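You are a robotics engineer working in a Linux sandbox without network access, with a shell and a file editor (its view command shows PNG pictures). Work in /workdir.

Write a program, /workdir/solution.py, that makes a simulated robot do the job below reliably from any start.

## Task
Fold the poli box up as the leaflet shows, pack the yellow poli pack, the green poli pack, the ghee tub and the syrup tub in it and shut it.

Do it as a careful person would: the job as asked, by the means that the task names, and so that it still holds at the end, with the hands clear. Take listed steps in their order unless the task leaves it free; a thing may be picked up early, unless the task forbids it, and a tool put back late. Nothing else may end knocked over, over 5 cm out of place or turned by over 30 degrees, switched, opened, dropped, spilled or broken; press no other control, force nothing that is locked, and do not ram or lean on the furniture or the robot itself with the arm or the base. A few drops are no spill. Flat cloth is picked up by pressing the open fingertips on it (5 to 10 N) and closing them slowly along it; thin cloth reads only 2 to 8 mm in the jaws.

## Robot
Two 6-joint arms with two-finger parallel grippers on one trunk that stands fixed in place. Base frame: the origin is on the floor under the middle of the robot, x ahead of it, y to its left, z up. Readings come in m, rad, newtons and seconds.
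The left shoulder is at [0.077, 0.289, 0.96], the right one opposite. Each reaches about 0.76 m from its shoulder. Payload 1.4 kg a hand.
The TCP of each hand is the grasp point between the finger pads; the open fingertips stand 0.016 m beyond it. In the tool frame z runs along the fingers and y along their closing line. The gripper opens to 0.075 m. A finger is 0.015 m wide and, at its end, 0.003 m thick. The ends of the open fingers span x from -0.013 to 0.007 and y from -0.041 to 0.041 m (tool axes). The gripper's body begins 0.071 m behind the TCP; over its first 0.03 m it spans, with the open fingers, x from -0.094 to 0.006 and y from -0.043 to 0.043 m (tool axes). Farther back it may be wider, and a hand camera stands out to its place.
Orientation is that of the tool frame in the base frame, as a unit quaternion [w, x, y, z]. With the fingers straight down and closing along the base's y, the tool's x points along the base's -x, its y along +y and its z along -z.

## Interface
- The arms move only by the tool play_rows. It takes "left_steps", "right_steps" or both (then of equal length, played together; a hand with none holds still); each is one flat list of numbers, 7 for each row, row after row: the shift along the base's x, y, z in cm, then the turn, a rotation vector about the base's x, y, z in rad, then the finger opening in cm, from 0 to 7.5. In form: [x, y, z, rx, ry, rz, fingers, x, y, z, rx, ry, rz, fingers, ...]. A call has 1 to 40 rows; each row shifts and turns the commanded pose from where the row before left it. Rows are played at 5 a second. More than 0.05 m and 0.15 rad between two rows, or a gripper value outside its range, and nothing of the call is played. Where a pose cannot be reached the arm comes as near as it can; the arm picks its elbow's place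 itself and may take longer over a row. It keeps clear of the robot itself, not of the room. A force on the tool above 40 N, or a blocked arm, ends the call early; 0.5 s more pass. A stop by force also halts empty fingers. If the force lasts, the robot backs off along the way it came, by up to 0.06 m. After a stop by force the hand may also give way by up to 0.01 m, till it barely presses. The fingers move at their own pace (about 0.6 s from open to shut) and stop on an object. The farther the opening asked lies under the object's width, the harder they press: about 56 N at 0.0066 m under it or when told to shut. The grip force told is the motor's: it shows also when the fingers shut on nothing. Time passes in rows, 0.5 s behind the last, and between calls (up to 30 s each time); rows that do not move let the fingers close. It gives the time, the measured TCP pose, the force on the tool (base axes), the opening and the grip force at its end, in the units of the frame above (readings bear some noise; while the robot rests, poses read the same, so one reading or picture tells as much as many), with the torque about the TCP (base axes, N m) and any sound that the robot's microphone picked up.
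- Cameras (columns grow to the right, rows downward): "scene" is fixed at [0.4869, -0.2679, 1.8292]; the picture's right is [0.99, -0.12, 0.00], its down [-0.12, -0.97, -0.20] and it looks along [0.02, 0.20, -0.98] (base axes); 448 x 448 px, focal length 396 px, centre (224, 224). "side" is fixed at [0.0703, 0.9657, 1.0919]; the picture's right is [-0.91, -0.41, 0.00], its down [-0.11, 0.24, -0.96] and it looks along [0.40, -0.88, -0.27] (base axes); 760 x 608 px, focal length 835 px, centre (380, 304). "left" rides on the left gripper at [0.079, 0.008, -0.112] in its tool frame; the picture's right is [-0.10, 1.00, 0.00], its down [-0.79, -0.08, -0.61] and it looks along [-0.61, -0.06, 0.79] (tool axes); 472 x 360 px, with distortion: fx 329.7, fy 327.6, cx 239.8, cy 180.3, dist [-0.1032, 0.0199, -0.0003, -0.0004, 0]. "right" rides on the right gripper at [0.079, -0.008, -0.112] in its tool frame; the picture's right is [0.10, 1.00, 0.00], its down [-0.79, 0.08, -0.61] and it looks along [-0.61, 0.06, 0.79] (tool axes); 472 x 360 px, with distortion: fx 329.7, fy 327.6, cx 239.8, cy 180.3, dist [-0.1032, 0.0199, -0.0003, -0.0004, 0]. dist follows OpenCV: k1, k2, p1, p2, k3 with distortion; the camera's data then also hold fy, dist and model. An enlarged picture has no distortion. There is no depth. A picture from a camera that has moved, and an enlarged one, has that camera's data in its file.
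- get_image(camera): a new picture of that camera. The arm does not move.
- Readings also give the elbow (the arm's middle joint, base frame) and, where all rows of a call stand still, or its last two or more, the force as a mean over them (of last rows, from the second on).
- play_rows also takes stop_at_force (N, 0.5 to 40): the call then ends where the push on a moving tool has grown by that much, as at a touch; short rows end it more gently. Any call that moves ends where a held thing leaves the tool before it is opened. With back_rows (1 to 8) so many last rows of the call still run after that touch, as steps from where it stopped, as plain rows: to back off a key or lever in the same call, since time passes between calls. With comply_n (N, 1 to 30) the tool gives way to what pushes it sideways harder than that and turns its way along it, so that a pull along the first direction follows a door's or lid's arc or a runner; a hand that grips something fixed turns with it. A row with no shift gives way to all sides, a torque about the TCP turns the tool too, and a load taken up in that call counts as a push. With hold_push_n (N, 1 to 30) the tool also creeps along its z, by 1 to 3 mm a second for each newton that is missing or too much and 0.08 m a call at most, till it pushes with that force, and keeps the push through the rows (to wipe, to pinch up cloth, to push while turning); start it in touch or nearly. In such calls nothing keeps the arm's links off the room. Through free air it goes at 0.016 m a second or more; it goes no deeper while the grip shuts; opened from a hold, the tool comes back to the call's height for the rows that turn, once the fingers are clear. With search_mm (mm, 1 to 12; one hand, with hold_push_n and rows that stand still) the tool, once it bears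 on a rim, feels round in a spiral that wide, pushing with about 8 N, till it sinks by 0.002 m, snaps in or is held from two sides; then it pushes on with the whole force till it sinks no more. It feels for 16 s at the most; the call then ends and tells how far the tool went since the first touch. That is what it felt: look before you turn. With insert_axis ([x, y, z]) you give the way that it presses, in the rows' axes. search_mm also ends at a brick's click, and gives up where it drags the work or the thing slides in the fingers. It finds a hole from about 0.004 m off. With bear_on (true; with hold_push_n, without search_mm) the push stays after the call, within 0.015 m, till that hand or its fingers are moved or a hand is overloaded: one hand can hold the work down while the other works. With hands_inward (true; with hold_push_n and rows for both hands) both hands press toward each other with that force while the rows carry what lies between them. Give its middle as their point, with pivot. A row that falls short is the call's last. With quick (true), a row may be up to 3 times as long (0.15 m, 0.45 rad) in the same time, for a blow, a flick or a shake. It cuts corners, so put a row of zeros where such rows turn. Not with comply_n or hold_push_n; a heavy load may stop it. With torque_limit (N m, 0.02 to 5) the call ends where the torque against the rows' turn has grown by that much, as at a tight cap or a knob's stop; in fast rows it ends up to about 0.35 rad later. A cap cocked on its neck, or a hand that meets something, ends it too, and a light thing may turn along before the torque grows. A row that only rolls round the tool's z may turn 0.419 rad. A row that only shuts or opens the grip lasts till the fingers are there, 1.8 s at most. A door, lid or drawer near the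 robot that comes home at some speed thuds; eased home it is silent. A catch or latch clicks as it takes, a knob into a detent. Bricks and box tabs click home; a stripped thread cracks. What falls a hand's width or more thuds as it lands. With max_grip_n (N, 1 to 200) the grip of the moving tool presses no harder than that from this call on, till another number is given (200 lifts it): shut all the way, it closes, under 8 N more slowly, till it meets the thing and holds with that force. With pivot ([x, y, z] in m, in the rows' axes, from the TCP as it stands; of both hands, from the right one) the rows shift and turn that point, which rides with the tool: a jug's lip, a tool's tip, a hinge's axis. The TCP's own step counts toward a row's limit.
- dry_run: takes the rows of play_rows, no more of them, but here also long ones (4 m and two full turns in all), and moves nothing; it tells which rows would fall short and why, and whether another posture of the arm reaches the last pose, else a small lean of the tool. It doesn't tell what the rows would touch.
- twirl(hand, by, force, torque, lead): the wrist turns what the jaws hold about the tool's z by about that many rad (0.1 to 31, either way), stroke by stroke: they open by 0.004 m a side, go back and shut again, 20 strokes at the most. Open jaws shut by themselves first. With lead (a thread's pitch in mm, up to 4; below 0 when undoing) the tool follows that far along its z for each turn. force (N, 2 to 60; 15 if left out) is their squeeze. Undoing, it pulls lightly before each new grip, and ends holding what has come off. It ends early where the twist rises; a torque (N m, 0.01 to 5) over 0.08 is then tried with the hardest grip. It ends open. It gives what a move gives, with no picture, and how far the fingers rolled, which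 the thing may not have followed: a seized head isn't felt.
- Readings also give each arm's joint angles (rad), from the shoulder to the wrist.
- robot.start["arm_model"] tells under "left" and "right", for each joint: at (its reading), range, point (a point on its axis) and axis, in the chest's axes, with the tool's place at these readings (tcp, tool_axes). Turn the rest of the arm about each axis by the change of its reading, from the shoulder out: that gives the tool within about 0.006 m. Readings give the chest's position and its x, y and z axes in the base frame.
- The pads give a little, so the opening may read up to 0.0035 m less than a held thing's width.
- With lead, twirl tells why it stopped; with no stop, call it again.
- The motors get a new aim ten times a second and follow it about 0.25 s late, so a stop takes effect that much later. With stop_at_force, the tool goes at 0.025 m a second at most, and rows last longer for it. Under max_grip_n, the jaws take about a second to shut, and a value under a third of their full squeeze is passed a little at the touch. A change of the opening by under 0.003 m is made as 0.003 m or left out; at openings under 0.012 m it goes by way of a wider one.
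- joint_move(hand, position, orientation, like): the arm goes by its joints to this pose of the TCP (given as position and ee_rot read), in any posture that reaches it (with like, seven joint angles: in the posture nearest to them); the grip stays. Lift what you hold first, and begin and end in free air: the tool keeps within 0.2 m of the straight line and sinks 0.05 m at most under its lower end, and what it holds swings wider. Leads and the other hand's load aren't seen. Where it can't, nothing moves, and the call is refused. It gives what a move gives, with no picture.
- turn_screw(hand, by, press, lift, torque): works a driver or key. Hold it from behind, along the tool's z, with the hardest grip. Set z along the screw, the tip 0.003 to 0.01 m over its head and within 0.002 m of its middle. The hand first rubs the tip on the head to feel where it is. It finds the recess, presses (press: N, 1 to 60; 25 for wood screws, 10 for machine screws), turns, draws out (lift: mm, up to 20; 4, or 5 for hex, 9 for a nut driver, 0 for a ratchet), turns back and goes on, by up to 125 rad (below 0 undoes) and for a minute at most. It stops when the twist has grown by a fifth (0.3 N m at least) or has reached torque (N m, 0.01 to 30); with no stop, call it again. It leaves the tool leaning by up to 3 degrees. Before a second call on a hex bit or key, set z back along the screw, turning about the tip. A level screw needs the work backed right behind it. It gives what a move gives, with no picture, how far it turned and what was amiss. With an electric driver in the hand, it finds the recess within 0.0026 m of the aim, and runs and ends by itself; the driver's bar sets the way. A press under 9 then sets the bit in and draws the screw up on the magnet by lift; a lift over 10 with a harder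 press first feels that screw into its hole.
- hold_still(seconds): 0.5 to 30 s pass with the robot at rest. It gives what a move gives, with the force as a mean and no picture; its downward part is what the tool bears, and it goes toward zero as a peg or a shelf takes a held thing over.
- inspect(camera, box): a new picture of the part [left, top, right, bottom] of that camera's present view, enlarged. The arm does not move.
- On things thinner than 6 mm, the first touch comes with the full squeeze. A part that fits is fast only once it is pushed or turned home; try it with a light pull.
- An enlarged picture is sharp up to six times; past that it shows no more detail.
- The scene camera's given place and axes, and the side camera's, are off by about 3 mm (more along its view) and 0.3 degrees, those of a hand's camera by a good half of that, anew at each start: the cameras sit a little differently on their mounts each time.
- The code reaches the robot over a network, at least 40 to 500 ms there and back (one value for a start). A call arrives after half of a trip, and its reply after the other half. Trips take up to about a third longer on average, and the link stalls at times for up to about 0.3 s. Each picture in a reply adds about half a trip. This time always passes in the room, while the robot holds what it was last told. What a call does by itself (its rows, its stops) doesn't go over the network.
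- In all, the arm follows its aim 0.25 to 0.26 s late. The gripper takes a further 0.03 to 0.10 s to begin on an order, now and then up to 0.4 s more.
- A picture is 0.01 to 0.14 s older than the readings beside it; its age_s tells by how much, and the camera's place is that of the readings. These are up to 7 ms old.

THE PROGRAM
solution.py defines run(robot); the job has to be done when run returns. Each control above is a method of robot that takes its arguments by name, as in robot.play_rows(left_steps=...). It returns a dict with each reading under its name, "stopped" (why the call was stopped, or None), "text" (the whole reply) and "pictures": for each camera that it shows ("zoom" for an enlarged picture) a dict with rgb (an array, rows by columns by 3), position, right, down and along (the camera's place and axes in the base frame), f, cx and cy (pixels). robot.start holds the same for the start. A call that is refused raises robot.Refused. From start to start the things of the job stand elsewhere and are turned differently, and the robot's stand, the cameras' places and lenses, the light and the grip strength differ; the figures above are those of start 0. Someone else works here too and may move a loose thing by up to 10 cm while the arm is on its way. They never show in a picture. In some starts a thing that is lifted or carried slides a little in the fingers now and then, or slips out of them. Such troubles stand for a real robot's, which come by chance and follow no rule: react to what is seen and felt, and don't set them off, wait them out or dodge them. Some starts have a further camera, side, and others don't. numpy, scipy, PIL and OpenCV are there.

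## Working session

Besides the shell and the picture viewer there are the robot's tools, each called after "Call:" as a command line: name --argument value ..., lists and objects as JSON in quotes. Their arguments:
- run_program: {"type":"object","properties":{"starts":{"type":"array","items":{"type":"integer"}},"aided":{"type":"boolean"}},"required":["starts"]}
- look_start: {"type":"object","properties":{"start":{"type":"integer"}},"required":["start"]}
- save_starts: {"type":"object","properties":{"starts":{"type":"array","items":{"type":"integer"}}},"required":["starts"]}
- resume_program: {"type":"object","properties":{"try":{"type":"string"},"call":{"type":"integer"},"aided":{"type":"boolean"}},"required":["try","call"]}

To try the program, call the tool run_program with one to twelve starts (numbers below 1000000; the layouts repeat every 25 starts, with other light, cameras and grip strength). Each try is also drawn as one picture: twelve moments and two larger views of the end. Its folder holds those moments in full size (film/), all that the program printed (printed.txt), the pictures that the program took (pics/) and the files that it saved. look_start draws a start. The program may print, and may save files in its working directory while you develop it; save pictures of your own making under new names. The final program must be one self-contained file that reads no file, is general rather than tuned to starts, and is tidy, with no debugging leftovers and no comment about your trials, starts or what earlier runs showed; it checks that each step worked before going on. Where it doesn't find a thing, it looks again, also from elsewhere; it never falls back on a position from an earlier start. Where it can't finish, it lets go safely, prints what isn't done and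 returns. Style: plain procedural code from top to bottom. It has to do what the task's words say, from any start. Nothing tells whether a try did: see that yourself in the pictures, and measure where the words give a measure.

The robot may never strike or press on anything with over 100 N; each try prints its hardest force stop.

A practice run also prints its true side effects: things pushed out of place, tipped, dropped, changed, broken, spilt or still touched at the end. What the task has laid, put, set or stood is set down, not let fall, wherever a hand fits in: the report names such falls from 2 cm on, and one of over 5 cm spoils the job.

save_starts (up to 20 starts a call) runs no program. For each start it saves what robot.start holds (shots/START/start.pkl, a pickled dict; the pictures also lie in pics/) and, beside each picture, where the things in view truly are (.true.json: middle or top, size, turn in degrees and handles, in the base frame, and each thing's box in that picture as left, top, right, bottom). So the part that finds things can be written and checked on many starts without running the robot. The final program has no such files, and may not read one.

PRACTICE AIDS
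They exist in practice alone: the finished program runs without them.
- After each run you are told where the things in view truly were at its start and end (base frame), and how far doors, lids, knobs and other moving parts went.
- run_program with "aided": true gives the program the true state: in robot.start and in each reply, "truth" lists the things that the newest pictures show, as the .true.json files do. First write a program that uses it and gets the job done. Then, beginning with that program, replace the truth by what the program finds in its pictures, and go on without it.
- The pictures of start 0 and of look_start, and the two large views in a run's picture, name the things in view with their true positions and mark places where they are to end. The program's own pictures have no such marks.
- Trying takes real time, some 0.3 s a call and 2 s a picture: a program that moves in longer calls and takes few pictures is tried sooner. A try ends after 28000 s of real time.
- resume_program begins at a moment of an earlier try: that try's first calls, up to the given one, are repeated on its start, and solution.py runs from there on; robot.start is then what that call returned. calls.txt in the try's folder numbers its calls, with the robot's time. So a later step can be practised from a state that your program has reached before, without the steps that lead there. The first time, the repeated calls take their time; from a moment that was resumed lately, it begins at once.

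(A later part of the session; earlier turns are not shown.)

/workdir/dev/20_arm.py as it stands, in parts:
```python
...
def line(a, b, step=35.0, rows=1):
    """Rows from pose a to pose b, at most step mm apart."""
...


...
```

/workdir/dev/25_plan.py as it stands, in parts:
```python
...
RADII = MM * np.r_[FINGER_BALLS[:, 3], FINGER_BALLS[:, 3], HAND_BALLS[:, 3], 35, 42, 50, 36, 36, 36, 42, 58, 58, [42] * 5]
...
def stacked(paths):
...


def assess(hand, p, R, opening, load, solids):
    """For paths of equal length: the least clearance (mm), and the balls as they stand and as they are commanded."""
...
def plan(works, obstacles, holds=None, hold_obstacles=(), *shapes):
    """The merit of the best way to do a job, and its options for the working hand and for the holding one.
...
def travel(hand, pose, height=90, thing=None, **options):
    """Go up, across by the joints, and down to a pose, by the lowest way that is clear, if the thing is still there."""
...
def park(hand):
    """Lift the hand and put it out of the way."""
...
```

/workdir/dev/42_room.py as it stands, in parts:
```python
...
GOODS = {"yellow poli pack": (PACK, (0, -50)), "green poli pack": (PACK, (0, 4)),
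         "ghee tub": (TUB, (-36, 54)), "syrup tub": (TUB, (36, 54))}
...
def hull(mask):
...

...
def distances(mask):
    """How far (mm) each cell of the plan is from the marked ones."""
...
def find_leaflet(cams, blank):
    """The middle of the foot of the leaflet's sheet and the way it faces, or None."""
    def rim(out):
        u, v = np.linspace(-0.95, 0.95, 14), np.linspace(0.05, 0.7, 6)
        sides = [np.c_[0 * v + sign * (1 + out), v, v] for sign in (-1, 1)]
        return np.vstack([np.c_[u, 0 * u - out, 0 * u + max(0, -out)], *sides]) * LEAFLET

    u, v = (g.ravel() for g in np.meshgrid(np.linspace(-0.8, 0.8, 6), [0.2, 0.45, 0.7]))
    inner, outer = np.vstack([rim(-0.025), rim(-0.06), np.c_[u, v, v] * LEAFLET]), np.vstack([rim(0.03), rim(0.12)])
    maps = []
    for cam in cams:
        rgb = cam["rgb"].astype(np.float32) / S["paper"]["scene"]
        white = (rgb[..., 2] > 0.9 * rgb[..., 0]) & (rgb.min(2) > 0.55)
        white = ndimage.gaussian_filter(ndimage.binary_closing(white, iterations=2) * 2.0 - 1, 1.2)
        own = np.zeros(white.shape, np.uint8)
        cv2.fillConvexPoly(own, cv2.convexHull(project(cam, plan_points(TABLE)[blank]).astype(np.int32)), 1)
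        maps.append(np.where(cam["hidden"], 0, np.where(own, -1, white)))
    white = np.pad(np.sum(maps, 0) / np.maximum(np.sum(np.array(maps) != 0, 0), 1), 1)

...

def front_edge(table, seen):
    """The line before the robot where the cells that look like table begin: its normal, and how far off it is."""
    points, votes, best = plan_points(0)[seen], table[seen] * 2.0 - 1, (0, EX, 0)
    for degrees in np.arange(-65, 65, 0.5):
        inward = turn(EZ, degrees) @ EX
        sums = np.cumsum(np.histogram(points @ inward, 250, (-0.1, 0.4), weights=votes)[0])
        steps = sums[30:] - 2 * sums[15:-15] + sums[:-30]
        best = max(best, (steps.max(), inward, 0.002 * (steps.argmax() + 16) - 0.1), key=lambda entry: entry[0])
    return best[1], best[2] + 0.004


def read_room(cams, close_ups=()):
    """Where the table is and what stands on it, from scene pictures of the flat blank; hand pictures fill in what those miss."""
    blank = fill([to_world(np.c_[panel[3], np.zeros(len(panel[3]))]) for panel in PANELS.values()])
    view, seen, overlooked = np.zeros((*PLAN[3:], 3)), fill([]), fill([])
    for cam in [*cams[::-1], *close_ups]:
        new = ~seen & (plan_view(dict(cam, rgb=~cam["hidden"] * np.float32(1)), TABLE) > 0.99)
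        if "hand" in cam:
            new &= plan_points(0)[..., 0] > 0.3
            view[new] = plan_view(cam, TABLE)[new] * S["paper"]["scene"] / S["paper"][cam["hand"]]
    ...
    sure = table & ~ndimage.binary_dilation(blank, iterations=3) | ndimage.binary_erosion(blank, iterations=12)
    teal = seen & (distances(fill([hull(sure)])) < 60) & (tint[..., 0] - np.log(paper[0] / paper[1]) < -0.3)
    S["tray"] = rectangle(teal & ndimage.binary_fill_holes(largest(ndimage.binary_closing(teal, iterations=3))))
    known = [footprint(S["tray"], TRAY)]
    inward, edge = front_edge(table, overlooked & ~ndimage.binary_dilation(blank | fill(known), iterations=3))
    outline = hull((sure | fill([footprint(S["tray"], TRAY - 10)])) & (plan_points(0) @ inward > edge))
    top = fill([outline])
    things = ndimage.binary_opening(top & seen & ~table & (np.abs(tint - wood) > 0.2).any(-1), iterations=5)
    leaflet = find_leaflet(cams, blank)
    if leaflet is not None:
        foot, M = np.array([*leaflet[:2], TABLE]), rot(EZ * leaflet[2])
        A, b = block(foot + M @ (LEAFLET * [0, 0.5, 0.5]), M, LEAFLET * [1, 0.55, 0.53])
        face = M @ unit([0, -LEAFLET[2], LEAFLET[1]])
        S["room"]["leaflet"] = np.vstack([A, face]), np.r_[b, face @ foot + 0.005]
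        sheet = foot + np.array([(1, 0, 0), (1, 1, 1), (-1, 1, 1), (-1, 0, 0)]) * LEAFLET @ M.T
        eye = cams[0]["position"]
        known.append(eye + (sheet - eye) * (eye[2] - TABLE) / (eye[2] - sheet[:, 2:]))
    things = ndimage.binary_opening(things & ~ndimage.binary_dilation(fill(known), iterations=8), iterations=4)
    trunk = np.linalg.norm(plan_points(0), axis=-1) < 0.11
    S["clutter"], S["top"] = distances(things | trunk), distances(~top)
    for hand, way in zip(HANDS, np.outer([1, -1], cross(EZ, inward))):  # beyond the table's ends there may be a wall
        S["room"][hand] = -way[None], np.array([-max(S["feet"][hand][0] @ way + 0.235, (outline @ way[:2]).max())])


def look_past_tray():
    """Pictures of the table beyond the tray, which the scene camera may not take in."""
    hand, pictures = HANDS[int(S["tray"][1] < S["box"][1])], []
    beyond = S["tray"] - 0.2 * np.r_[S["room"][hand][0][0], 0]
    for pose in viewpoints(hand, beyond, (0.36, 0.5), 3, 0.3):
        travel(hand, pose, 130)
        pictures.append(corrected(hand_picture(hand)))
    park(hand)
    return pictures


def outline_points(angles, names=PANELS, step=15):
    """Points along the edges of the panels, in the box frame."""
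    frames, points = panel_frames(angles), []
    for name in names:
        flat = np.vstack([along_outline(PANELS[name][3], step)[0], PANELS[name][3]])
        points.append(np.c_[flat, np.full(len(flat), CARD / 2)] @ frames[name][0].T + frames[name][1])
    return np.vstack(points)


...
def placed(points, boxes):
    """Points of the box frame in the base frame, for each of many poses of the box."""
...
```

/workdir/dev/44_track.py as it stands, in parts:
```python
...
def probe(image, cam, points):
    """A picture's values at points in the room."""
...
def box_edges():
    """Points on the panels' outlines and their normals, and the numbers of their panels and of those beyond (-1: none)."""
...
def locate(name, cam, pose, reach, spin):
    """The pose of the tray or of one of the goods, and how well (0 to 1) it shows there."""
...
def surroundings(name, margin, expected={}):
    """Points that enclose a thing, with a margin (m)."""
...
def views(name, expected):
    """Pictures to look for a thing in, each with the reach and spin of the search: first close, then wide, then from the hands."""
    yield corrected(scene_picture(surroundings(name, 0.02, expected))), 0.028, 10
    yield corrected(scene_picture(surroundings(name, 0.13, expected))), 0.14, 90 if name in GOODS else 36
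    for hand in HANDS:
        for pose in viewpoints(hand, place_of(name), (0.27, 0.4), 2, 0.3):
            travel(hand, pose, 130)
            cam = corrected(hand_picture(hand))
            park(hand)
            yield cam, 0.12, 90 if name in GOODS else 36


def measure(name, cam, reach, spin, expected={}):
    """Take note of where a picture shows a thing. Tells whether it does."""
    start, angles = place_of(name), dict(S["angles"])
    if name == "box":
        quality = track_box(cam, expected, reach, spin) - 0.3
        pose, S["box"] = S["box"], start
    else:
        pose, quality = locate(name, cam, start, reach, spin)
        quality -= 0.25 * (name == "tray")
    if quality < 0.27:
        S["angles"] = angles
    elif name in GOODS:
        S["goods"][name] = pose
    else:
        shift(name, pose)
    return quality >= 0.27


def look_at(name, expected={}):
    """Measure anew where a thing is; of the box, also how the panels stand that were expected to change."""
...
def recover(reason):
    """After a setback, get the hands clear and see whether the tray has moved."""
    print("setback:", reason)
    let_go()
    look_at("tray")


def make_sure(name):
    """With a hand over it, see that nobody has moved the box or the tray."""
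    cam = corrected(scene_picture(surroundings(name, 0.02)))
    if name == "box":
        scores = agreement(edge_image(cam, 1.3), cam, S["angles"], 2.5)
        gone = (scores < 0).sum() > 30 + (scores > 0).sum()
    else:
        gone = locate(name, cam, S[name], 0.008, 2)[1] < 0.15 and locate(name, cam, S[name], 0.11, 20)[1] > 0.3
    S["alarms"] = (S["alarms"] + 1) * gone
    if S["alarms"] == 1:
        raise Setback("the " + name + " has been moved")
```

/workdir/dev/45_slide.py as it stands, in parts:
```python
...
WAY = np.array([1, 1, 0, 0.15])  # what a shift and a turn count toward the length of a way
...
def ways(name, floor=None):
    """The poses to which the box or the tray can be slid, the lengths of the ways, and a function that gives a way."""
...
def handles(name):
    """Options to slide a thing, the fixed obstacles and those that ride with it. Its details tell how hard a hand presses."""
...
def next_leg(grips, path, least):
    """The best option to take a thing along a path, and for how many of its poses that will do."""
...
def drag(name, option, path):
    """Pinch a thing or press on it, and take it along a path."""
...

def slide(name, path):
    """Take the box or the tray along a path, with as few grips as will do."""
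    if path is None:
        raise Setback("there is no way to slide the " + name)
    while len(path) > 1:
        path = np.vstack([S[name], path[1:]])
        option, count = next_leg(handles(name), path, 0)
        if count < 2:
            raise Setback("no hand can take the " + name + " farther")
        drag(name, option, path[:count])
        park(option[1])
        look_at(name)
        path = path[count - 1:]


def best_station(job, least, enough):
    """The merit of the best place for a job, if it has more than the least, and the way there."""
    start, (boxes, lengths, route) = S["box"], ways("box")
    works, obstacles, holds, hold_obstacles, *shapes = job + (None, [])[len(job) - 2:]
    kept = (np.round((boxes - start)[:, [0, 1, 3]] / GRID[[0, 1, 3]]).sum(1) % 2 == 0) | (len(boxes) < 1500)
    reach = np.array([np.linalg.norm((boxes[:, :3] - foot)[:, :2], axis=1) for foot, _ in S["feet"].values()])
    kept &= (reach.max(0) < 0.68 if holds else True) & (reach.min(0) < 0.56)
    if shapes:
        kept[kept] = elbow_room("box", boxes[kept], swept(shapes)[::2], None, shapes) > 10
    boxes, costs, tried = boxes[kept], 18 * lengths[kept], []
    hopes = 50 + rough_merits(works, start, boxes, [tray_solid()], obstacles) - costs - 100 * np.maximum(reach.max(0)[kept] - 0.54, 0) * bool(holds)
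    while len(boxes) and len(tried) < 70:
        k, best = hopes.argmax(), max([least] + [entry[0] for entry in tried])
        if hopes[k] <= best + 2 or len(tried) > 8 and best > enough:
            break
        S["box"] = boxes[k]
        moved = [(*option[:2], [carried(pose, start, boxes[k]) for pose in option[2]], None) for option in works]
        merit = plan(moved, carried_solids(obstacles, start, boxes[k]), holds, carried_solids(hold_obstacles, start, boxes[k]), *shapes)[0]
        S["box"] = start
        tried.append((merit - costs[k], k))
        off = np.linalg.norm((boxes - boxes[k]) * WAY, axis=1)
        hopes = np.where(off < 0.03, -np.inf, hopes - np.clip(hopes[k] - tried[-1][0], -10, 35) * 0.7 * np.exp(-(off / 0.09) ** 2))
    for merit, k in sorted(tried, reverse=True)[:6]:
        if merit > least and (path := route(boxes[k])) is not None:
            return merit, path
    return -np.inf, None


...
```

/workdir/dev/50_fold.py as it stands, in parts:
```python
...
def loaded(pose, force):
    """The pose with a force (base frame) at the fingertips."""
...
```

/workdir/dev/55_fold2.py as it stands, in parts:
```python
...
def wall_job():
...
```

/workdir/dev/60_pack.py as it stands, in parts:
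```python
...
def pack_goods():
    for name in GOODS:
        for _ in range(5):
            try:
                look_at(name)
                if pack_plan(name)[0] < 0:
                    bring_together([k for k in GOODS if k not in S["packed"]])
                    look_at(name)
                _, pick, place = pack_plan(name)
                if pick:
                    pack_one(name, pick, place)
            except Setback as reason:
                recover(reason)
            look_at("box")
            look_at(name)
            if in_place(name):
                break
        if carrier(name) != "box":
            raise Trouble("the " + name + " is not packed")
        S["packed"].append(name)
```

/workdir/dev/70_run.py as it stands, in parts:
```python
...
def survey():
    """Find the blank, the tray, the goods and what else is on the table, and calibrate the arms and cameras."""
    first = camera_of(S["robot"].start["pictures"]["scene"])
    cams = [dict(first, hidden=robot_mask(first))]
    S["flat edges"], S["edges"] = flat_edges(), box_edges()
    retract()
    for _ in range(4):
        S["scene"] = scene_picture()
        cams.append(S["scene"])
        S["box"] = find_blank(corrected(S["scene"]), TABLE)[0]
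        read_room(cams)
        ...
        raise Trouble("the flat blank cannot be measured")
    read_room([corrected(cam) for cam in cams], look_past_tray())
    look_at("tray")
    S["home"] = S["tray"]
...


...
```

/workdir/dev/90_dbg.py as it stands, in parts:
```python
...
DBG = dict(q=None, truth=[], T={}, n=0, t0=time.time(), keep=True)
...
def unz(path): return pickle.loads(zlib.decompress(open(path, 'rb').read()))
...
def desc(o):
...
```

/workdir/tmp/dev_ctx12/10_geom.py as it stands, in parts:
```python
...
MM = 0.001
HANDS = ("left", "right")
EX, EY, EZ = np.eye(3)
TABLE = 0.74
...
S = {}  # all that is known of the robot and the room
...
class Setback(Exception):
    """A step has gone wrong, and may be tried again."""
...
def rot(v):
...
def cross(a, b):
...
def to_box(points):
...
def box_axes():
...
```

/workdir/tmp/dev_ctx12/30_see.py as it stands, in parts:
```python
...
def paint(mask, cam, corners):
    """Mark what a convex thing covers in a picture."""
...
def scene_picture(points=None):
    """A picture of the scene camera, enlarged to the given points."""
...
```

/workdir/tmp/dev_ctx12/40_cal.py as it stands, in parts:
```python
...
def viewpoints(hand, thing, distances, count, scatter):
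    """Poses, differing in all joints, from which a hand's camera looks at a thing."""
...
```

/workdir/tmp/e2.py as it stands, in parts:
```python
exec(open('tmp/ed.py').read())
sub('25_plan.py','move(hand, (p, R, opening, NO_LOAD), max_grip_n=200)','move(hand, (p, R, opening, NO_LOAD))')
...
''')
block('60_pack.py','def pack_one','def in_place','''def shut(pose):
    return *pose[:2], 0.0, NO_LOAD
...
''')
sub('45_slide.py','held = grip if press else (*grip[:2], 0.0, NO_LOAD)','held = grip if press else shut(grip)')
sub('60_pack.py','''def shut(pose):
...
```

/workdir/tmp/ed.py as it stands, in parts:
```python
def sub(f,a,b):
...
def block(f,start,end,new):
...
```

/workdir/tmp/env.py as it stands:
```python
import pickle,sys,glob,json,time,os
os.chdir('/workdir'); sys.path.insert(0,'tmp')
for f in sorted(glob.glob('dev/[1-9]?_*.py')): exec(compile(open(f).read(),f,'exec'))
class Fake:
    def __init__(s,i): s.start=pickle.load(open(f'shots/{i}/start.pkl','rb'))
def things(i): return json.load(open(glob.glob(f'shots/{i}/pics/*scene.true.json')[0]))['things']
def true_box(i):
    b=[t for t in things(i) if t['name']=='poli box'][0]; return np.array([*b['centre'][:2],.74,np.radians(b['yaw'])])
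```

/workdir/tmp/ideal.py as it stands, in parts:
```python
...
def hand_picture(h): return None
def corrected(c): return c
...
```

View /workdir/tmp/a.png

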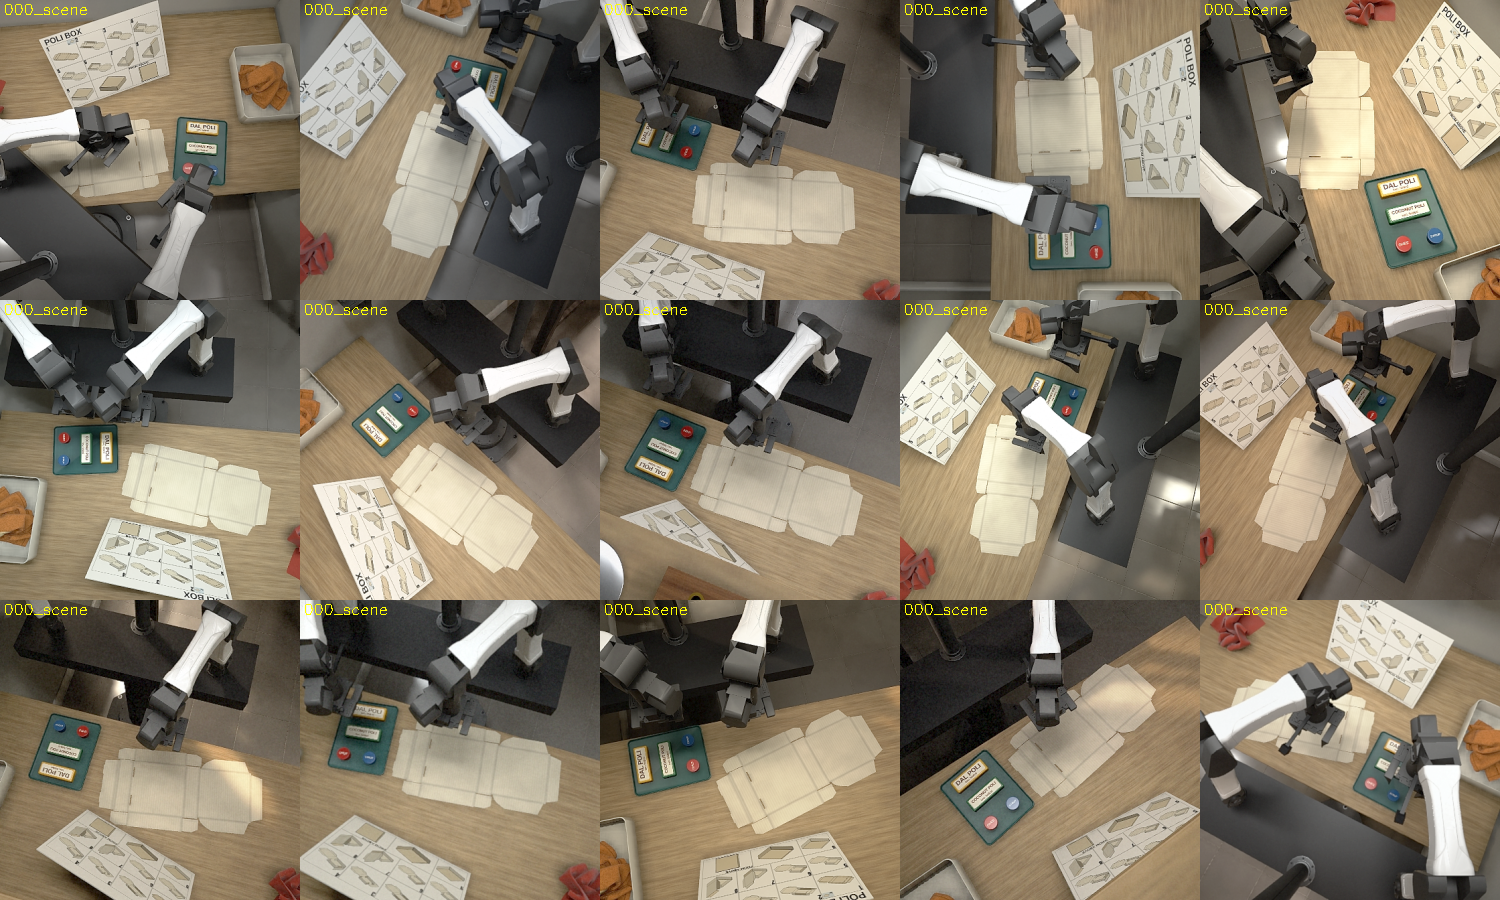

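```bash
cd /workdir; cat > tmp/e1.py <<'E'
exec(open('tmp/ed.py').read())
block('42_room.py','    maps = []\n    for cam in cams:','def front_edge','''    maps, corners = [], np.array([(*point, TABLE) for point in hull(blank)])
    for cam in cams:
        rgb = cam["rgb"].astype(np.float32) / np.float32(S["paper"][cam.get("hand", "scene")])
        white = (rgb[..., 2] > 0.9 * rgb[..., 0]) & (rgb.min(2) > 0.55)
        white = ndimage.gaussian_filter(ndimage.binary_closing(white, iterations=2) * 2.0 - 1, 1.2)
        own = np.zeros(white.shape, np.uint8)
        paint(own, cam, corners)
        maps.append(np.where(cam["hidden"], 0, np.where(own, -1, white)).astype(np.float32))

    def score(poses):
        return sum(sign * np.nansum(probe(white, cam, placed(points / MM, poses)), 1)
                   for cam, white in zip(cams, maps) for sign, points in ((1, inner), (-1, outer)))

    poses = np.mgrid[0.25:1.0:0.02, -0.5:0.8:0.02, 0:1, -2.2:0.3:0.08].reshape(4, -1).T + [0, 0, TABLE, 0]
    for step in (0.005, 0.002, 0.002, 0):
        scores = np.concatenate([score(part) for part in np.array_split(poses, len(poses) // 2000 + 1)])
        best = poses[scores.argmax()]
        poses = best + np.mgrid[-3:4, -3:4, 0:1, -3:4].reshape(4, -1).T * step * np.array([1, 1, 0, 4])
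    return best if scores.max() > 50 else None


''')
sub('42_room.py','def read_room(cams, close_ups=()):','def read_room(cams, close_ups=(), back_views=()):')
sub('42_room.py','leaflet = find_leaflet(cams, blank)','leaflet = find_leaflet([*cams, *back_views], blank)')
sub('42_room.py','foot, M = np.array([*leaflet[:2], TABLE]), rot(EZ * leaflet[2])','foot, M = leaflet[:3], rot(EZ * leaflet[3])')
sub('42_room.py','''    S["clutter"], S["top"] = distances(things | trunk), distances(~top)
''','''    things = distances(distances(things) > 45) > 30  # gaps are closed, and a rim is added where the table's colour is mirrored
    S["clutter"], S["top"], S["inward"] = distances(things | trunk), distances(~top), inward
''')
block('42_room.py','def look_past_tray','def outline_points','''def look_over(place, distances, count):
    """Hand pictures of a part of the table which the scene camera may not take in."""
    hand, pictures = HANDS[int(place[1] < 0)], []
    for pose in viewpoints(hand, place, distances, count, 0.3):
        travel(hand, pose, 130)
        pictures.append(corrected(hand_picture(hand)))
    park(hand)
    return pictures


''')
sub('70_run.py','''    read_room([corrected(cam) for cam in cams], look_past_tray())
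''','''    inward, along_table = np.r_[S["inward"], 0], np.r_[cross(EZ, S["inward"]), 0]
    past_tray = look_over(S["tray"] + 0.2 * along_table * np.sign((S["tray"] - S["box"]) @ along_table), (0.36, 0.5), 3)
    read_room([corrected(cam) for cam in cams], past_tray, look_over(S["box"] + 0.26 * inward, (0.45, 0.55), 3))
''')
sub('44_track.py','quality -= 0.25 * (name == "tray")','quality -= 0.43 * (name == "tray")')
sub('44_track.py','''        gone = locate(name, cam, S[name], 0.008, 2)[1] < 0.15 and locate(name, cam, S[name], 0.11, 20)[1] > 0.3
''','''        near = locate(name, cam, S[name], 0.008, 2)[1]
        gone = near < 0.7 and locate(name, cam, S[name], 0.11, 20)[1] > max(0.4, near + 0.2)
''')
sub('44_track.py','''            yield cam, 0.12, 90 if name in GOODS else 36
''','''            yield cam, 0.12, 90 if name in GOODS else 36
    yield corrected(scene_picture(surroundings(name, 0.25, expected))), 0.2 + 0.1 * (name in GOODS), 180 if name == "box" else 90
''')
block('45_slide.py','def slide(name, path):','def best_station','''def slide(name, path):
    """Take the box or the tray along a path, with as few grips as will do; where it ends far off the path, a new one is sought."""
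    for _ in range(8):
        if path is not None and np.linalg.norm((S[name] - path[0]) * WAY) > 0.025:
            path = ways(name)[2](path[-1])
        if path is None:
            raise Setback("there is no way to slide the " + name)
        if len(path) < 2:
            return
        path = np.vstack([S[name], path[1:]])
        option, count = next_leg(handles(name), path, 0)
        if count < 2:
            raise Setback("no hand can take the " + name + " farther")
        drag(name, option, path[:count])
        park(option[1])
        look_at(name)
        path = path[count - 1:]
        if len(path) < 2:
            return


''')
sub('60_pack.py','''            try:
                look_at(name)
                if pack_plan''','''            try:
                look_at("tray")
                look_at(name)
                if pack_plan''')
E
python3 tmp/e1.py; grep -n 'look_past_tray\|find_leaflet' -r dev tmp/*.py | grep -v _v1 | cut -c1-120; cat tmp/allideal.sh; wc -l tmp/ideal.py; cat tmp/ideal.py
```

```text
dev/42_room.py:83:def find_leaflet(cams, blank):
dev/42_room.py:154:    leaflet = find_leaflet([*cams, *back_views], blank)
tmp/e1.py:25:sub('42_room.py','leaflet = find_leaflet(cams, blank)','leaflet = find_leaflet([*cams, *back_views], blank)
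tmp/e1.py:31:block('42_room.py','def look_past_tray','def outline_points','''def look_over(place, distances, count):
tmp/e1.py:42:sub('70_run.py','''    read_room([corrected(cam) for cam in cams], look_past_tray())
#!/bin/bash
# usage: allideal.sh FIRST LAST layouts...
cd /workdir; export OMP_NUM_THREADS=1 SNAP=1; a=$1; b=$2; shift 2
rm -rf tmp/snap; mkdir tmp/snap; cp dev/[1-9]?_*.py tmp/snap/
printf '%s\n' "$@" | xargs -P ${P:-2} -I{} nice python3 tmp/ideal.py $a $b {} >/dev/null 2>&1
77 tmp/ideal.py
import pickle,sys,glob,json,time,os
os.chdir('/workdir'); sys.path.insert(0,'tmp')
src=open('tmp/env.py').read()
if os.environ.get('SNAP'): src=src.replace("'dev/","'tmp/snap/")
exec(src)
import traceback
DBG['keep']=False
def save(tag): pass
def look_at(name,expected={}): S['angles'].update({k:(54 if k in EARS and DBG.get('half') and v>0 else v) for k,v in expected.items()} if name=='box' and not DBG.pop('failed',0) else {}); DBG['half']=0
def make_sure(name): pass
def measure(*a): return True
def hand_picture(h): return None
def corrected(c): return c
@wrap('let_go')
def _(f): DBG['failed']=1; f()
@wrap('pinch_and_turn')
def _(f,hand,strokes,hold,dwell=0.):
    DBG['half']=np.linalg.norm(sum(rotvec(b[1]@a[1].T) for a,b in zip(strokes[1],strokes[1][1:])))<np.radians(125) and DBG.get('ear0'); f(hand,strokes,hold,dwell)
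@wrap('ear_job')
def _(f,name): DBG['ear0']=S['angles'][name]<20; return f(name)
def setup_ideal(i):
    f=Fake(i); begin(f); S['box']=true_box(i); c=camera_of(f.start['pictures']['scene']); c['hidden']=robot_mask(c); cams=[c]
    S['paper']['scene']=None
    g=sorted(glob.glob(f'runs/053_start{i}/state_cal.pkl'))
    if g:
        d=pickle.load(open(g[-1],'rb'))[0]
        if 'first' in d: cams.append(d['scene'])
    read_room(cams); T=things(i)
    pk=[t for t in T if t['name']=='poli pack']; tb=[t for t in T if 'tub' in t['name']]
    S['home']=S['tray'].copy()
    if len(pk)==2 and len(tb)==2:
        pk.sort(key=lambda a:-np.linalg.norm(np.array(a['centre'])-np.mean([t['centre'] for t in tb],0)))
        for n,t in zip(list(GOODS)[:2]+[t['name'] for t in tb],pk+tb): S['goods'][n]=np.r_[t['centre'][:2],.744,np.radians(t['yaw'])]
    else:
        print('goods guessed'); sg=1 if (rot(EZ*S['tray'][3])@EX)[0]>0 else -1
        for n,(x,y) in zip(GOODS,((85,0),(0,0),(-82,45),(-82,-45))): S['goods'][n]=np.r_[to_world((sg*x,y,4),S['tray']),S['tray'][3]+np.pi/2]
    for h in HANDS: S['aim'][h]=pose_at(h,PARKED,75.)
    class R:
        def hold_still(s,**k): return S['reply']
    S['robot']=R(); S['unsure']=set(); S['clicks']=2; S['rows']=0
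def play(paths,carrying=False,**o):
    S['rows']+=max(map(len,paths.values()))
    B={}
    for h,path in paths.items():
        p,R,op,load=(a[0] for a in stacked([path])); q,room=inverse(h,p,R); B[h]=balls(h,q,op); fn=traceback.extract_stack()[-2:-6:-1]
        where='/'.join(f.name for f in fn)
        if room.min()<0.005: print('   !! reach',h,where,int(room.argmin()),len(path),np.degrees(q[room.argmin()]).round())
        for n,sol in {'shelf':SHELF,**S['room']}.items():
            d=distance(B[h],sol).min()/MM
            if d<-2: print('   !! hit',n,h,where,round(d))
        S['aim'][h]=path[-1]
    for h in HANDS: B.setdefault(h,standing(h)[0])
    n=max(len(b) for b in B.values()); a,b=(B[h][np.minimum(np.arange(n),len(B[h])-1)][:,BIG_BALLS] for h in HANDS)
    d=(np.linalg.norm(a[:,:,None]-b[:,None],axis=-1)-RADII[BIG_BALLS][:,None]-RADII[BIG_BALLS]).min()/MM
    if d<-2: print('   !! arms',where,round(d))
def gap(h):
    n=traceback.extract_stack()[-2].name
    return {'roll_wall':8.5,'held':44,'pry':55,'robot_mask':75}.get(n,2.)
_rp=read_pose
def read_pose(h): return S['sent'][h] if h in S['sent'] else _rp(h)
def dump_state(i,tag): pickle.dump({k:v for k,v in S.items() if k not in('robot','reply')},open(f'tmp/ideal/{i}_{tag}.pkl','wb'))
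STAGES=['fold_sides','fold_ears','fold_front','fold_lid','pack_goods','shut_box','tray_home']
def go(i,first=0,last=7):
    setup_ideal(i)
    if first: S.update(pickle.load(open(f'tmp/ideal/{i}_{first}.pkl','rb')))
    print('=== layout',i,bx(S['box']),bx(S['tray']))
    for k in range(first,last):
        t=time.time()
        try: globals()[STAGES[k]]()
        except Trouble as e: print('TROUBLE',e); dump_state(i,'x'); return
        print('--',STAGES[k],'%.0fs'%(time.time()-t),'rows',S['rows'],flush=True); dump_state(i,k+1)
    print('DONE',i)
if __name__=='__main__' and len(sys.argv)>3:
    for i in sys.argv[3:]:
        sys.stdout=open(f'tmp/ideal/{i}.txt','w',buffering=1)
        try: go(int(i),int(sys.argv[1]),int(sys.argv[2]))
        except Exception: traceback.print_exc(file=sys.stdout)
```

```bash
cd /workdir; sed -n 40,171p dev/55_fold2.py; grep -v 'hardest press' runs/101_start121/log.txt | sed -n '/== lock/,$p' | cut -c1-210 | head -32
```

```text
    solids = panels() + panels(**{name: 60}) + panels(**{name: 120})
    return works, panels((name, PANELS[name][0])), holds_at(flat_places(), 8), solids


def fold_ears():
    for name in handiest(EARS, 80, ear_job):
        attempt(lambda: ear_job(name), roll_and_hold, {name: 86.0})


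def exerting(pose, point, force, moment=(0, 0, 0)):
    """The pose with a force at a point and a moment, given in the box frame."""
    B = box_axes()
    return (*pose[:3], np.r_[B @ force, cross(to_world(point) - pose[0], B @ force) + B @ moment])


def tilt_stroke(name, y, lean, flip, end):
    """The fingers take a side and tip the box on its back or its front, so that the table folds the wall there."""
    sx, sy = np.sign(PANELS[name][1][0]), np.sign(end)

    def pose(tilt, opening=0.0, back=0.0, share=0.0):
        held = pinching(name, (sx * 113, sy * y), 90 + sx * (90 - sy * lean), flip, opening, back, base=tilt)
        return exerting(held, (0, sy * 96.5, 0), -EZ * (3.5 - sy) * share, -EX * 0.3 * sy * share)

    return ([pose(0, 30, 50), pose(0, 30), pose(0)], [pose(a, share=1) for a in np.linspace(0, end, 11)[1:]],
            [pose(a, share=max(0.0, a / end * 2 - 1)) for a in np.linspace(end, 0, 11)[1:]], [pose(0, 30), pose(0, 30, 50)])


def tilt_job(wall, end):
    works = []
    for name in SIDES:
        for y in (-10, 25, 45, 65):
            for flip in (-1, 1):
                for lean in (0, 12, 24, 35, 46, 58):
                    come, fold, back, go = strokes = tilt_stroke(name, y, lean, flip, end)
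                    keys = come[:2] + fold[1::2] + back[4:5] + go
                    works += [(abs(lean - abs(end) / 2) / 8, hand, keys, strokes) for hand in HANDS]
    rest = {wall: springs_back_to(abs(end) - 5)}
    states = [{}, {}] + [{"base": a, wall: abs(a)} for a in np.r_[np.linspace(0, end, 6)[1:], end / 2]] + [rest, rest]
    return works, sweeping(states, SIDES), None, [], *states[2::2]


def wall_end(x, front, top, inner):
    """A point on the free edge of the inner wall, the wall's normal and the way out along it."""
    R, t = panel_frames({**S["angles"], "front wall": front, "wall top": top, "inner wall": inner})["inner wall"]
    return R @ [x, -198, 0] + t, R[:, 2], -R[:, 1]


def wall_roll_stroke(x, upright):
    """The inner finger takes the wall up and rolls it over, while the outer one comes down behind it and backs it up."""
    need = TORQUE * 180
    front, top, inner = (S["angles"][name] for name in ("front wall", "wall top", "inner wall"))

    def pose(front, top, inner, lever=np.inf, push=0.0, off=0.0):
        total = front + top + inner
        axes = turn(EX, np.interp(total, (190, 255), (15, 0))) @ upright
        end, normal, out = wall_end(x, front, top, inner)
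        margin = min(np.interp(total, (150, 190), (19, 11)), end[2] - 3)
        tip = end - margin * (out if total > 90 else EZ) - 1.5 * (normal if total > 90 else EY) - EY * off
        opening = max(0.0, (tip[1] + 96.5 + np.interp(total, (190, 230), (5, 0))) / abs(axes[1, 1]))
        force = normal * need / (lever - margin * (total > 90)) - out * push - EZ * np.interp(total, (205, 240), (0, 9))
        at = pad_corner(axes, np.sign(upright[1, 1]), opening + 3) - EZ * 1.5
        backing = max(0.0, (1.25 * need + np.cross(tip - [x, -96.5, 1.5], force)[0]) / 45) * (total > 190)
        pose = tool(tip, axes, opening, at, force)
        return (*pose[:3], pose[3] + tool(tip, axes, opening, at + axes.T @ ([x, -98, 46] - tip), EY * backing)[3])

    def behind(angle, push, off=0.0):
        """If the wall is rolled already, the outer finger puts it upright."""
        axes, R = turn(EX, 15) @ upright, turn(EX, -angle)
        corner = R @ [x, -48, -1.5] + [0, -96.5 - off, 1.5]
        return tool(corner, axes, 70, (0, -35 * np.sign(upright[1, 1]), TIP - 10), R[:, 2] * push * need / 48)

    if front + top + inner > 100:
        stroke = [behind(front, 0, 14)] + [behind(front + (90 - front) * s, s) for s in np.linspace(0, 1, 6)]
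        top, inner = min(top, 70), min(inner, 55)
        stroke.append(displaced(pose(90, top, inner), EZ * 0.01))
    else:
        stroke = [pose(front, top, inner, off=14), pose(front, top, inner, push=2.5)]
        stroke += [pose(a, top + 7, inner + 6, 100, np.interp(a, (20, 60), (3, 1))) for a in np.linspace(front + 13, 90, 6)]
    stroke += [pose(90, a, inner + 11, 59, 2) for a in np.linspace(top + 15, 90, 6)]
    return stroke + [pose(90, 90, a, 46.5) for a in np.linspace(inner + 24, 76, 6)]


def wall_job():
    works = []
    for x in (-20, 0, 20):
        for flip in (-1, 1):
            for lean in (-35, -22, -10, 0, 10, 22, 35):
                poses = wall_roll_stroke(x, turn(EY, lean) @ facing(EY, flip))
                works += [(abs(lean) / 3 + abs(x) / 20, hand, [poses[0], *poses[4::3]], poses) for hand in HANDS]
    places = [(abs(x) / 30 + max(0, y - 30) / 8, x, y) for x in (-50, -25, 0, 25, 50) for y in (10, 35, 55, 70)]
    return works, panels((*FRONT, "left front ear", "right front ear")), holds_at(places, 14), panels()


def seat_job():
    works = []
    for flip in (-1, 1):
        for lean in (-30, -15, 0, 15, 30):
            axes = turn(EX, lean) @ facing(EX, flip)
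            poses = [tool((0, -92, z + abs(lean) / 12), axes, 70, force=-EZ * force) for z, force in ((72, 0), (52, 0), (51, 24))]
            works += [(abs(lean) / 2, hand, poses, poses) for hand in HANDS]
    return works, panels(FRONT)


def roll_wall(hand, stroke, hold):
    take_hold(hold)
    travel(hand, stroke[0], 70)
    work(hand, stroke[1:], hold)
    p, R, _, load = stroke[-1]
    for force in (40, 200, 200):
        if gap(hand) > 11:
            play({hand: [(p, R, 0.0, load)] * 7}, max_grip_n=force)
    if not 6 < gap(hand) < 12:
        raise Setback("the front wall has not closed")
    move(hand, (p, R, 15.0, load), (p, R, 30.0, NO_LOAD), rows=3, max_grip_n=200)


def press_down(hand, poses, hold):
    travel(hand, poses[0], 80, "box")
    move(hand, *poses[1:], *poses[1::-1], step=5)


def fold_front():
    for _ in range(7):
        if sum(S["angles"][name] for name in FRONT) < 12:
            attempt(lambda: tilt_job("front wall", -55), pinch_and_turn, {"front wall": 20.0})
        elif not wall_closed(S["angles"]):
            attempt(wall_job, roll_wall, dict.fromkeys(FRONT, 90.0))
        else:
            attempt(seat_job, press_down, dict.fromkeys(FRONT, 90.0))
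            if S["clicks"] >= 2:
                return
    raise Trouble("the front wall's tabs are not home")
== lock the front wall
pinch_and_turn FW=20
  slide box [464, 47, 39] -> [484, 67, 39]
    see box #207 q0.97  d[-1, 0, 0] err[1, 2, 0] 
  ready [483, 68, 39] merit 69 r c0 [-92, -25, 23] t24 r95 None cpu 4
    see box #218 q0.97  d[-3, -2, 0] err[1, 2, 0] FW=24
@218 done t=770 real=575
roll_wall FW=90 WT=90 IW=90
  slide box [480, 66, 39] -> [420, 86, 29]
    see box #228 q0.95  d[-1, -3, 0] err[1, 1, 0] 
  ready [419, 82, 29] merit 63 r c3 [6, -145, 72] t17 r0 l c3 [0, 35, 6] t21 r40 cpu 3
   >> 235 work/_/g/roll_wall ['stopped in row 11 (right hand): the force on the tool passed its limit at 40 N (the readings are from after the stop); the commanded pose is now the m']
setback: stopped in row 11 (right hand): the force on the tool passed its limit at 40 N (the readings are from after the stop); the commanded pose is now the measured one
    see tray #247 q0.91  d[0, 0, 0]
    see box #248 q0.94  d[3, -6, 0] err[1, 1, 0] FW=52 WT=41 IW=42
@248 done t=851 real=625
roll_wall FW=90 WT=90 IW=90
  ready [422, 76, 29] merit 62 r c4 [-18, -74, 47] t17 r7 l c4 [25, 35, 6] t21 r41 cpu 0
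   >> 254 work/_/g/roll_wall ['right hand out of reach, approached as far as the arm can: row 11 (row 11: the arm would meet the other arm; short by 0.007 m and 0.017 rad)']
setback: a pose was out of reach
    see tray #266 q0.91  d[0, 0, 0]
    see box #267 q0.92  d[-13, 5, -1] err[2, 2, 1] FW=48 WT=40 IW=42
@267 done t=899 real=652
roll_wall FW=90 WT=90 IW=90
  ready [410, 81, 29] merit 63 r c3 [2, -75, 47] t17 r8 l c4 [25, 35, 6] t21 r40 cpu 0
   >> 273 work/_/g/roll_wall ['right hand out of reach, approached as far as the arm can: row 11 (row 11: the arm would meet the other arm; short by 0.007 m and 0.017 rad)']
setback: a pose was out of reach
    see tray #285 q0.91  d[0, 0, 0]
    see box #286 q0.92  d[-13, 5, -1] err[1, 2, 0] FW=48 WT=38 IW=42
@286 done t=947 real=676
roll_wall FW=90 WT=90 IW=90
  ready [396, 86, 28] merit 62 r c3 [2, -75, 47] t17 r10 l c4 [25, 35, 6] t21 r40 cpu 0
```

```bash
cd /workdir; cat > tmp/r121.py <<'E'
exec(open('/workdir/tmp/env.py').read())
d,n=unz('runs/101_start121/state_248.pkz'); S.update(d); S['edges']=box_edges(); DBG['keep']=False
m,w,h=plan(*wall_job()); print(m,desc(w),desc(h))
hand=w[1]; path=[]; last=w[3][0]
for pose in w[3][1:]: path+=line(last,pose,5); last=pose
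held=[loaded(h[2][0],-h[3][1]*pose[3][:3]*[1,1,0]-EZ*h[3][0]) for pose in path]
A=assess(hand,*stacked([path]),[])[1][0][1::2]; B=assess(h[1],*stacked([held]),[])[1][0][1::2]
for k in range(0,len(path),2):
    D=np.linalg.norm(A[k][:,None]-B[k],axis=-1)-RADII[:,None]-RADII; i,j=np.unravel_index(D.argmin(),D.shape)
    print(k+1,'%.0f'%(D.min()/MM),i,j,to_box(A[k][i]).round(),to_box(B[k][j]).round(),(path[k][3][:3]@box_axes()).round(),'open %.0f'%path[k][2], 'tips',to_box(A[k][[0,11]]).round().tolist(),to_box(B[k][0]).round())
E
OMP_NUM_THREADS=1 python3 tmp/r121.py | head -22; grep -h 'meet the other' runs/0[89]*/log.txt runs/10*/log.txt | cut -c1-60 | awk '{print $3}' | sort | uniq -c; grep -h 'passed its limit' runs/090*/log.txt runs/101*/log.txt | awk '{print $3,$7,$8}' | sort | uniq -c
```

```text
61.625 r c4 [-18, -74, 47] t17 r7 l c4 [25, 35, 6] t21 r41
1 69 9 34 [ 49. -69. 129.] [ 55.  49. 159.] [0. 0. 0.] open 70 tips [[-23.0, -62.0, 44.0], [-17.0, -134.0, 27.0]] [ -9.  91. -32.]
3 60 9 34 [ 49. -60. 129.] [ 55.  49. 159.] [0. 0. 0.] open 70 tips [[-23.0, -52.0, 44.0], [-17.0, -124.0, 27.0]] [ -9.  91. -32.]
5 47 9 34 [ 49. -50. 137.] [ 55.  47. 161.] [0. 1. 1.] open 70 tips [[-22.0, -41.0, 52.0], [-16.0, -112.0, 33.0]] [ -7.  86. -30.]
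7 34 9 34 [ 49. -39. 143.] [ 56.  45. 164.] [0. 2. 1.] open 70 tips [[-22.0, -28.0, 58.0], [-16.0, -99.0, 38.0]] [ -5.  80. -29.]
9 20 9 34 [ 49. -27. 147.] [ 56.  43. 167.] [0. 3. 1.] open 70 tips [[-23.0, -15.0, 63.0], [-16.0, -85.0, 41.0]] [ -4.  74. -27.]
11 7 9 34 [ 47. -15. 150.] [ 57.  41. 169.] [0. 5. 1.] open 70 tips [[-24.0, -2.0, 66.0], [-17.0, -71.0, 42.0]] [ -2.  68. -26.]
13 -5 9 34 [ 46.  -3. 150.] [ 57.  39. 172.] [0. 6. 0.] open 70 tips [[-26.0, 12.0, 67.0], [-19.0, -58.0, 42.0]] [ -0.  62. -24.]
15 15 9 34 [ 49. -23. 151.] [ 56.  42. 168.] [-0.  4.  0.] open 61 tips [[-23.0, -11.0, 67.0], [-17.0, -73.0, 47.0]] [ -3.  71. -27.]
17 35 24 34 [ 41. -52. 166.] [ 56.  45. 163.] [-0.  2.  0.] open 52 tips [[-20.0, -34.0, 67.0], [-15.0, -88.0, 53.0]] [ -6.  81. -29.]
19 54 24 34 [ 44. -68. 170.] [ 55.  49. 159.] [0. 0. 0.] open 42 tips [[-17.0, -58.0, 69.0], [-13.0, -102.0, 58.0]] [ -9.  91. -32.]
21 46 24 34 [ 42. -62. 155.] [ 55.  47. 162.] [-0.  1. -2.] open 43 tips [[-20.0, -52.0, 55.0], [-17.0, -98.0, 44.0]] [ -7.  86. -30.]
23 41 24 34 [ 39. -56. 140.] [ 56.  45. 164.] [-0.  2. -3.] open 44 tips [[-24.0, -46.0, 41.0], [-20.0, -93.0, 30.0]] [ -5.  80. -29.]
25 39 24 34 [ 37. -50. 125.] [ 56.  43. 166.] [-0.  3. -5.] open 46 tips [[-28.0, -40.0, 27.0], [-24.0, -88.0, 16.0]] [ -4.  75. -28.]
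27 42 24 34 [ 36. -49. 117.] [ 56.  44. 165.] [ 0.  3. -5.] open 42 tips [[-28.0, -46.0, 19.0], [-24.0, -91.0, 11.0]] [ -5.  78. -29.]
29 52 24 34 [ 35. -53. 107.] [ 55.  47. 162.] [ 0.  1. -6.] open 40 tips [[-30.0, -57.0, 9.0], [-27.0, -100.0, 4.0]] [ -7.  85. -30.]
31 57 34 34 [ 53. -89. 189.] [ 55.  49. 159.] [-0. -0. -8.] open 36 tips [[-33.0, -67.0, -0.0], [-30.0, -107.0, -3.0]] [ -9.  91. -32.]
33 56 34 34 [ 52. -87. 177.] [ 54.  51. 156.] [ 0. -1. -9.] open 31 tips [[-37.0, -80.0, -12.0], [-34.0, -116.0, -11.0]] [-11.  98. -33.]
35 57 34 34 [ 50. -86. 163.] [ 54.  54. 153.] [ -0.  -3. -11.] open 28 tips [[-42.0, -93.0, -24.0], [-40.0, -125.0, -22.0]] [-13. 106. -34.]
37 55 34 34 [ 50. -84. 156.] [ 53.  55. 152.] [ -0.  -4. -12.] open 26 tips [[-44.0, -98.0, -30.0], [-42.0, -127.0, -27.0]] [-14. 109. -35.]
39 50 34 34 [ 50. -80. 156.] [ 54.  54. 153.] [  0.  -3. -11.] open 23 tips [[-43.0, -96.0, -30.0], [-41.0, -123.0, -27.0]] [-13. 106. -34.]
41 46 34 34 [ 50. -77. 156.] [ 54.  53. 154.] [ -0.  -2. -11.] open 21 tips [[-41.0, -94.0, -30.0], [-39.0, -119.0, -27.0]] [-12. 103. -34.]
      3 move/_/g/let_go
      4 work/_/g/roll_wall
     10 in hand): the
      1 tuck_flap/shut_lid/attempt/_ 2 (left
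      1 work/_/g/lift_side 21 (right
      1 work/_/g/lift_side 28 (left
      1 work/_/g/lift_side 31 (right
      1 work/_/g/lift_side 32 (right
      1 work/_/g/lift_side 33 (left
      1 work/_/g/lift_side 37 (left
      1 work/_/g/roll_wall 11 (right
      1 work/_/g/shut_lid 14 (left
      1 work/_/g/shut_lid 39 (left
```

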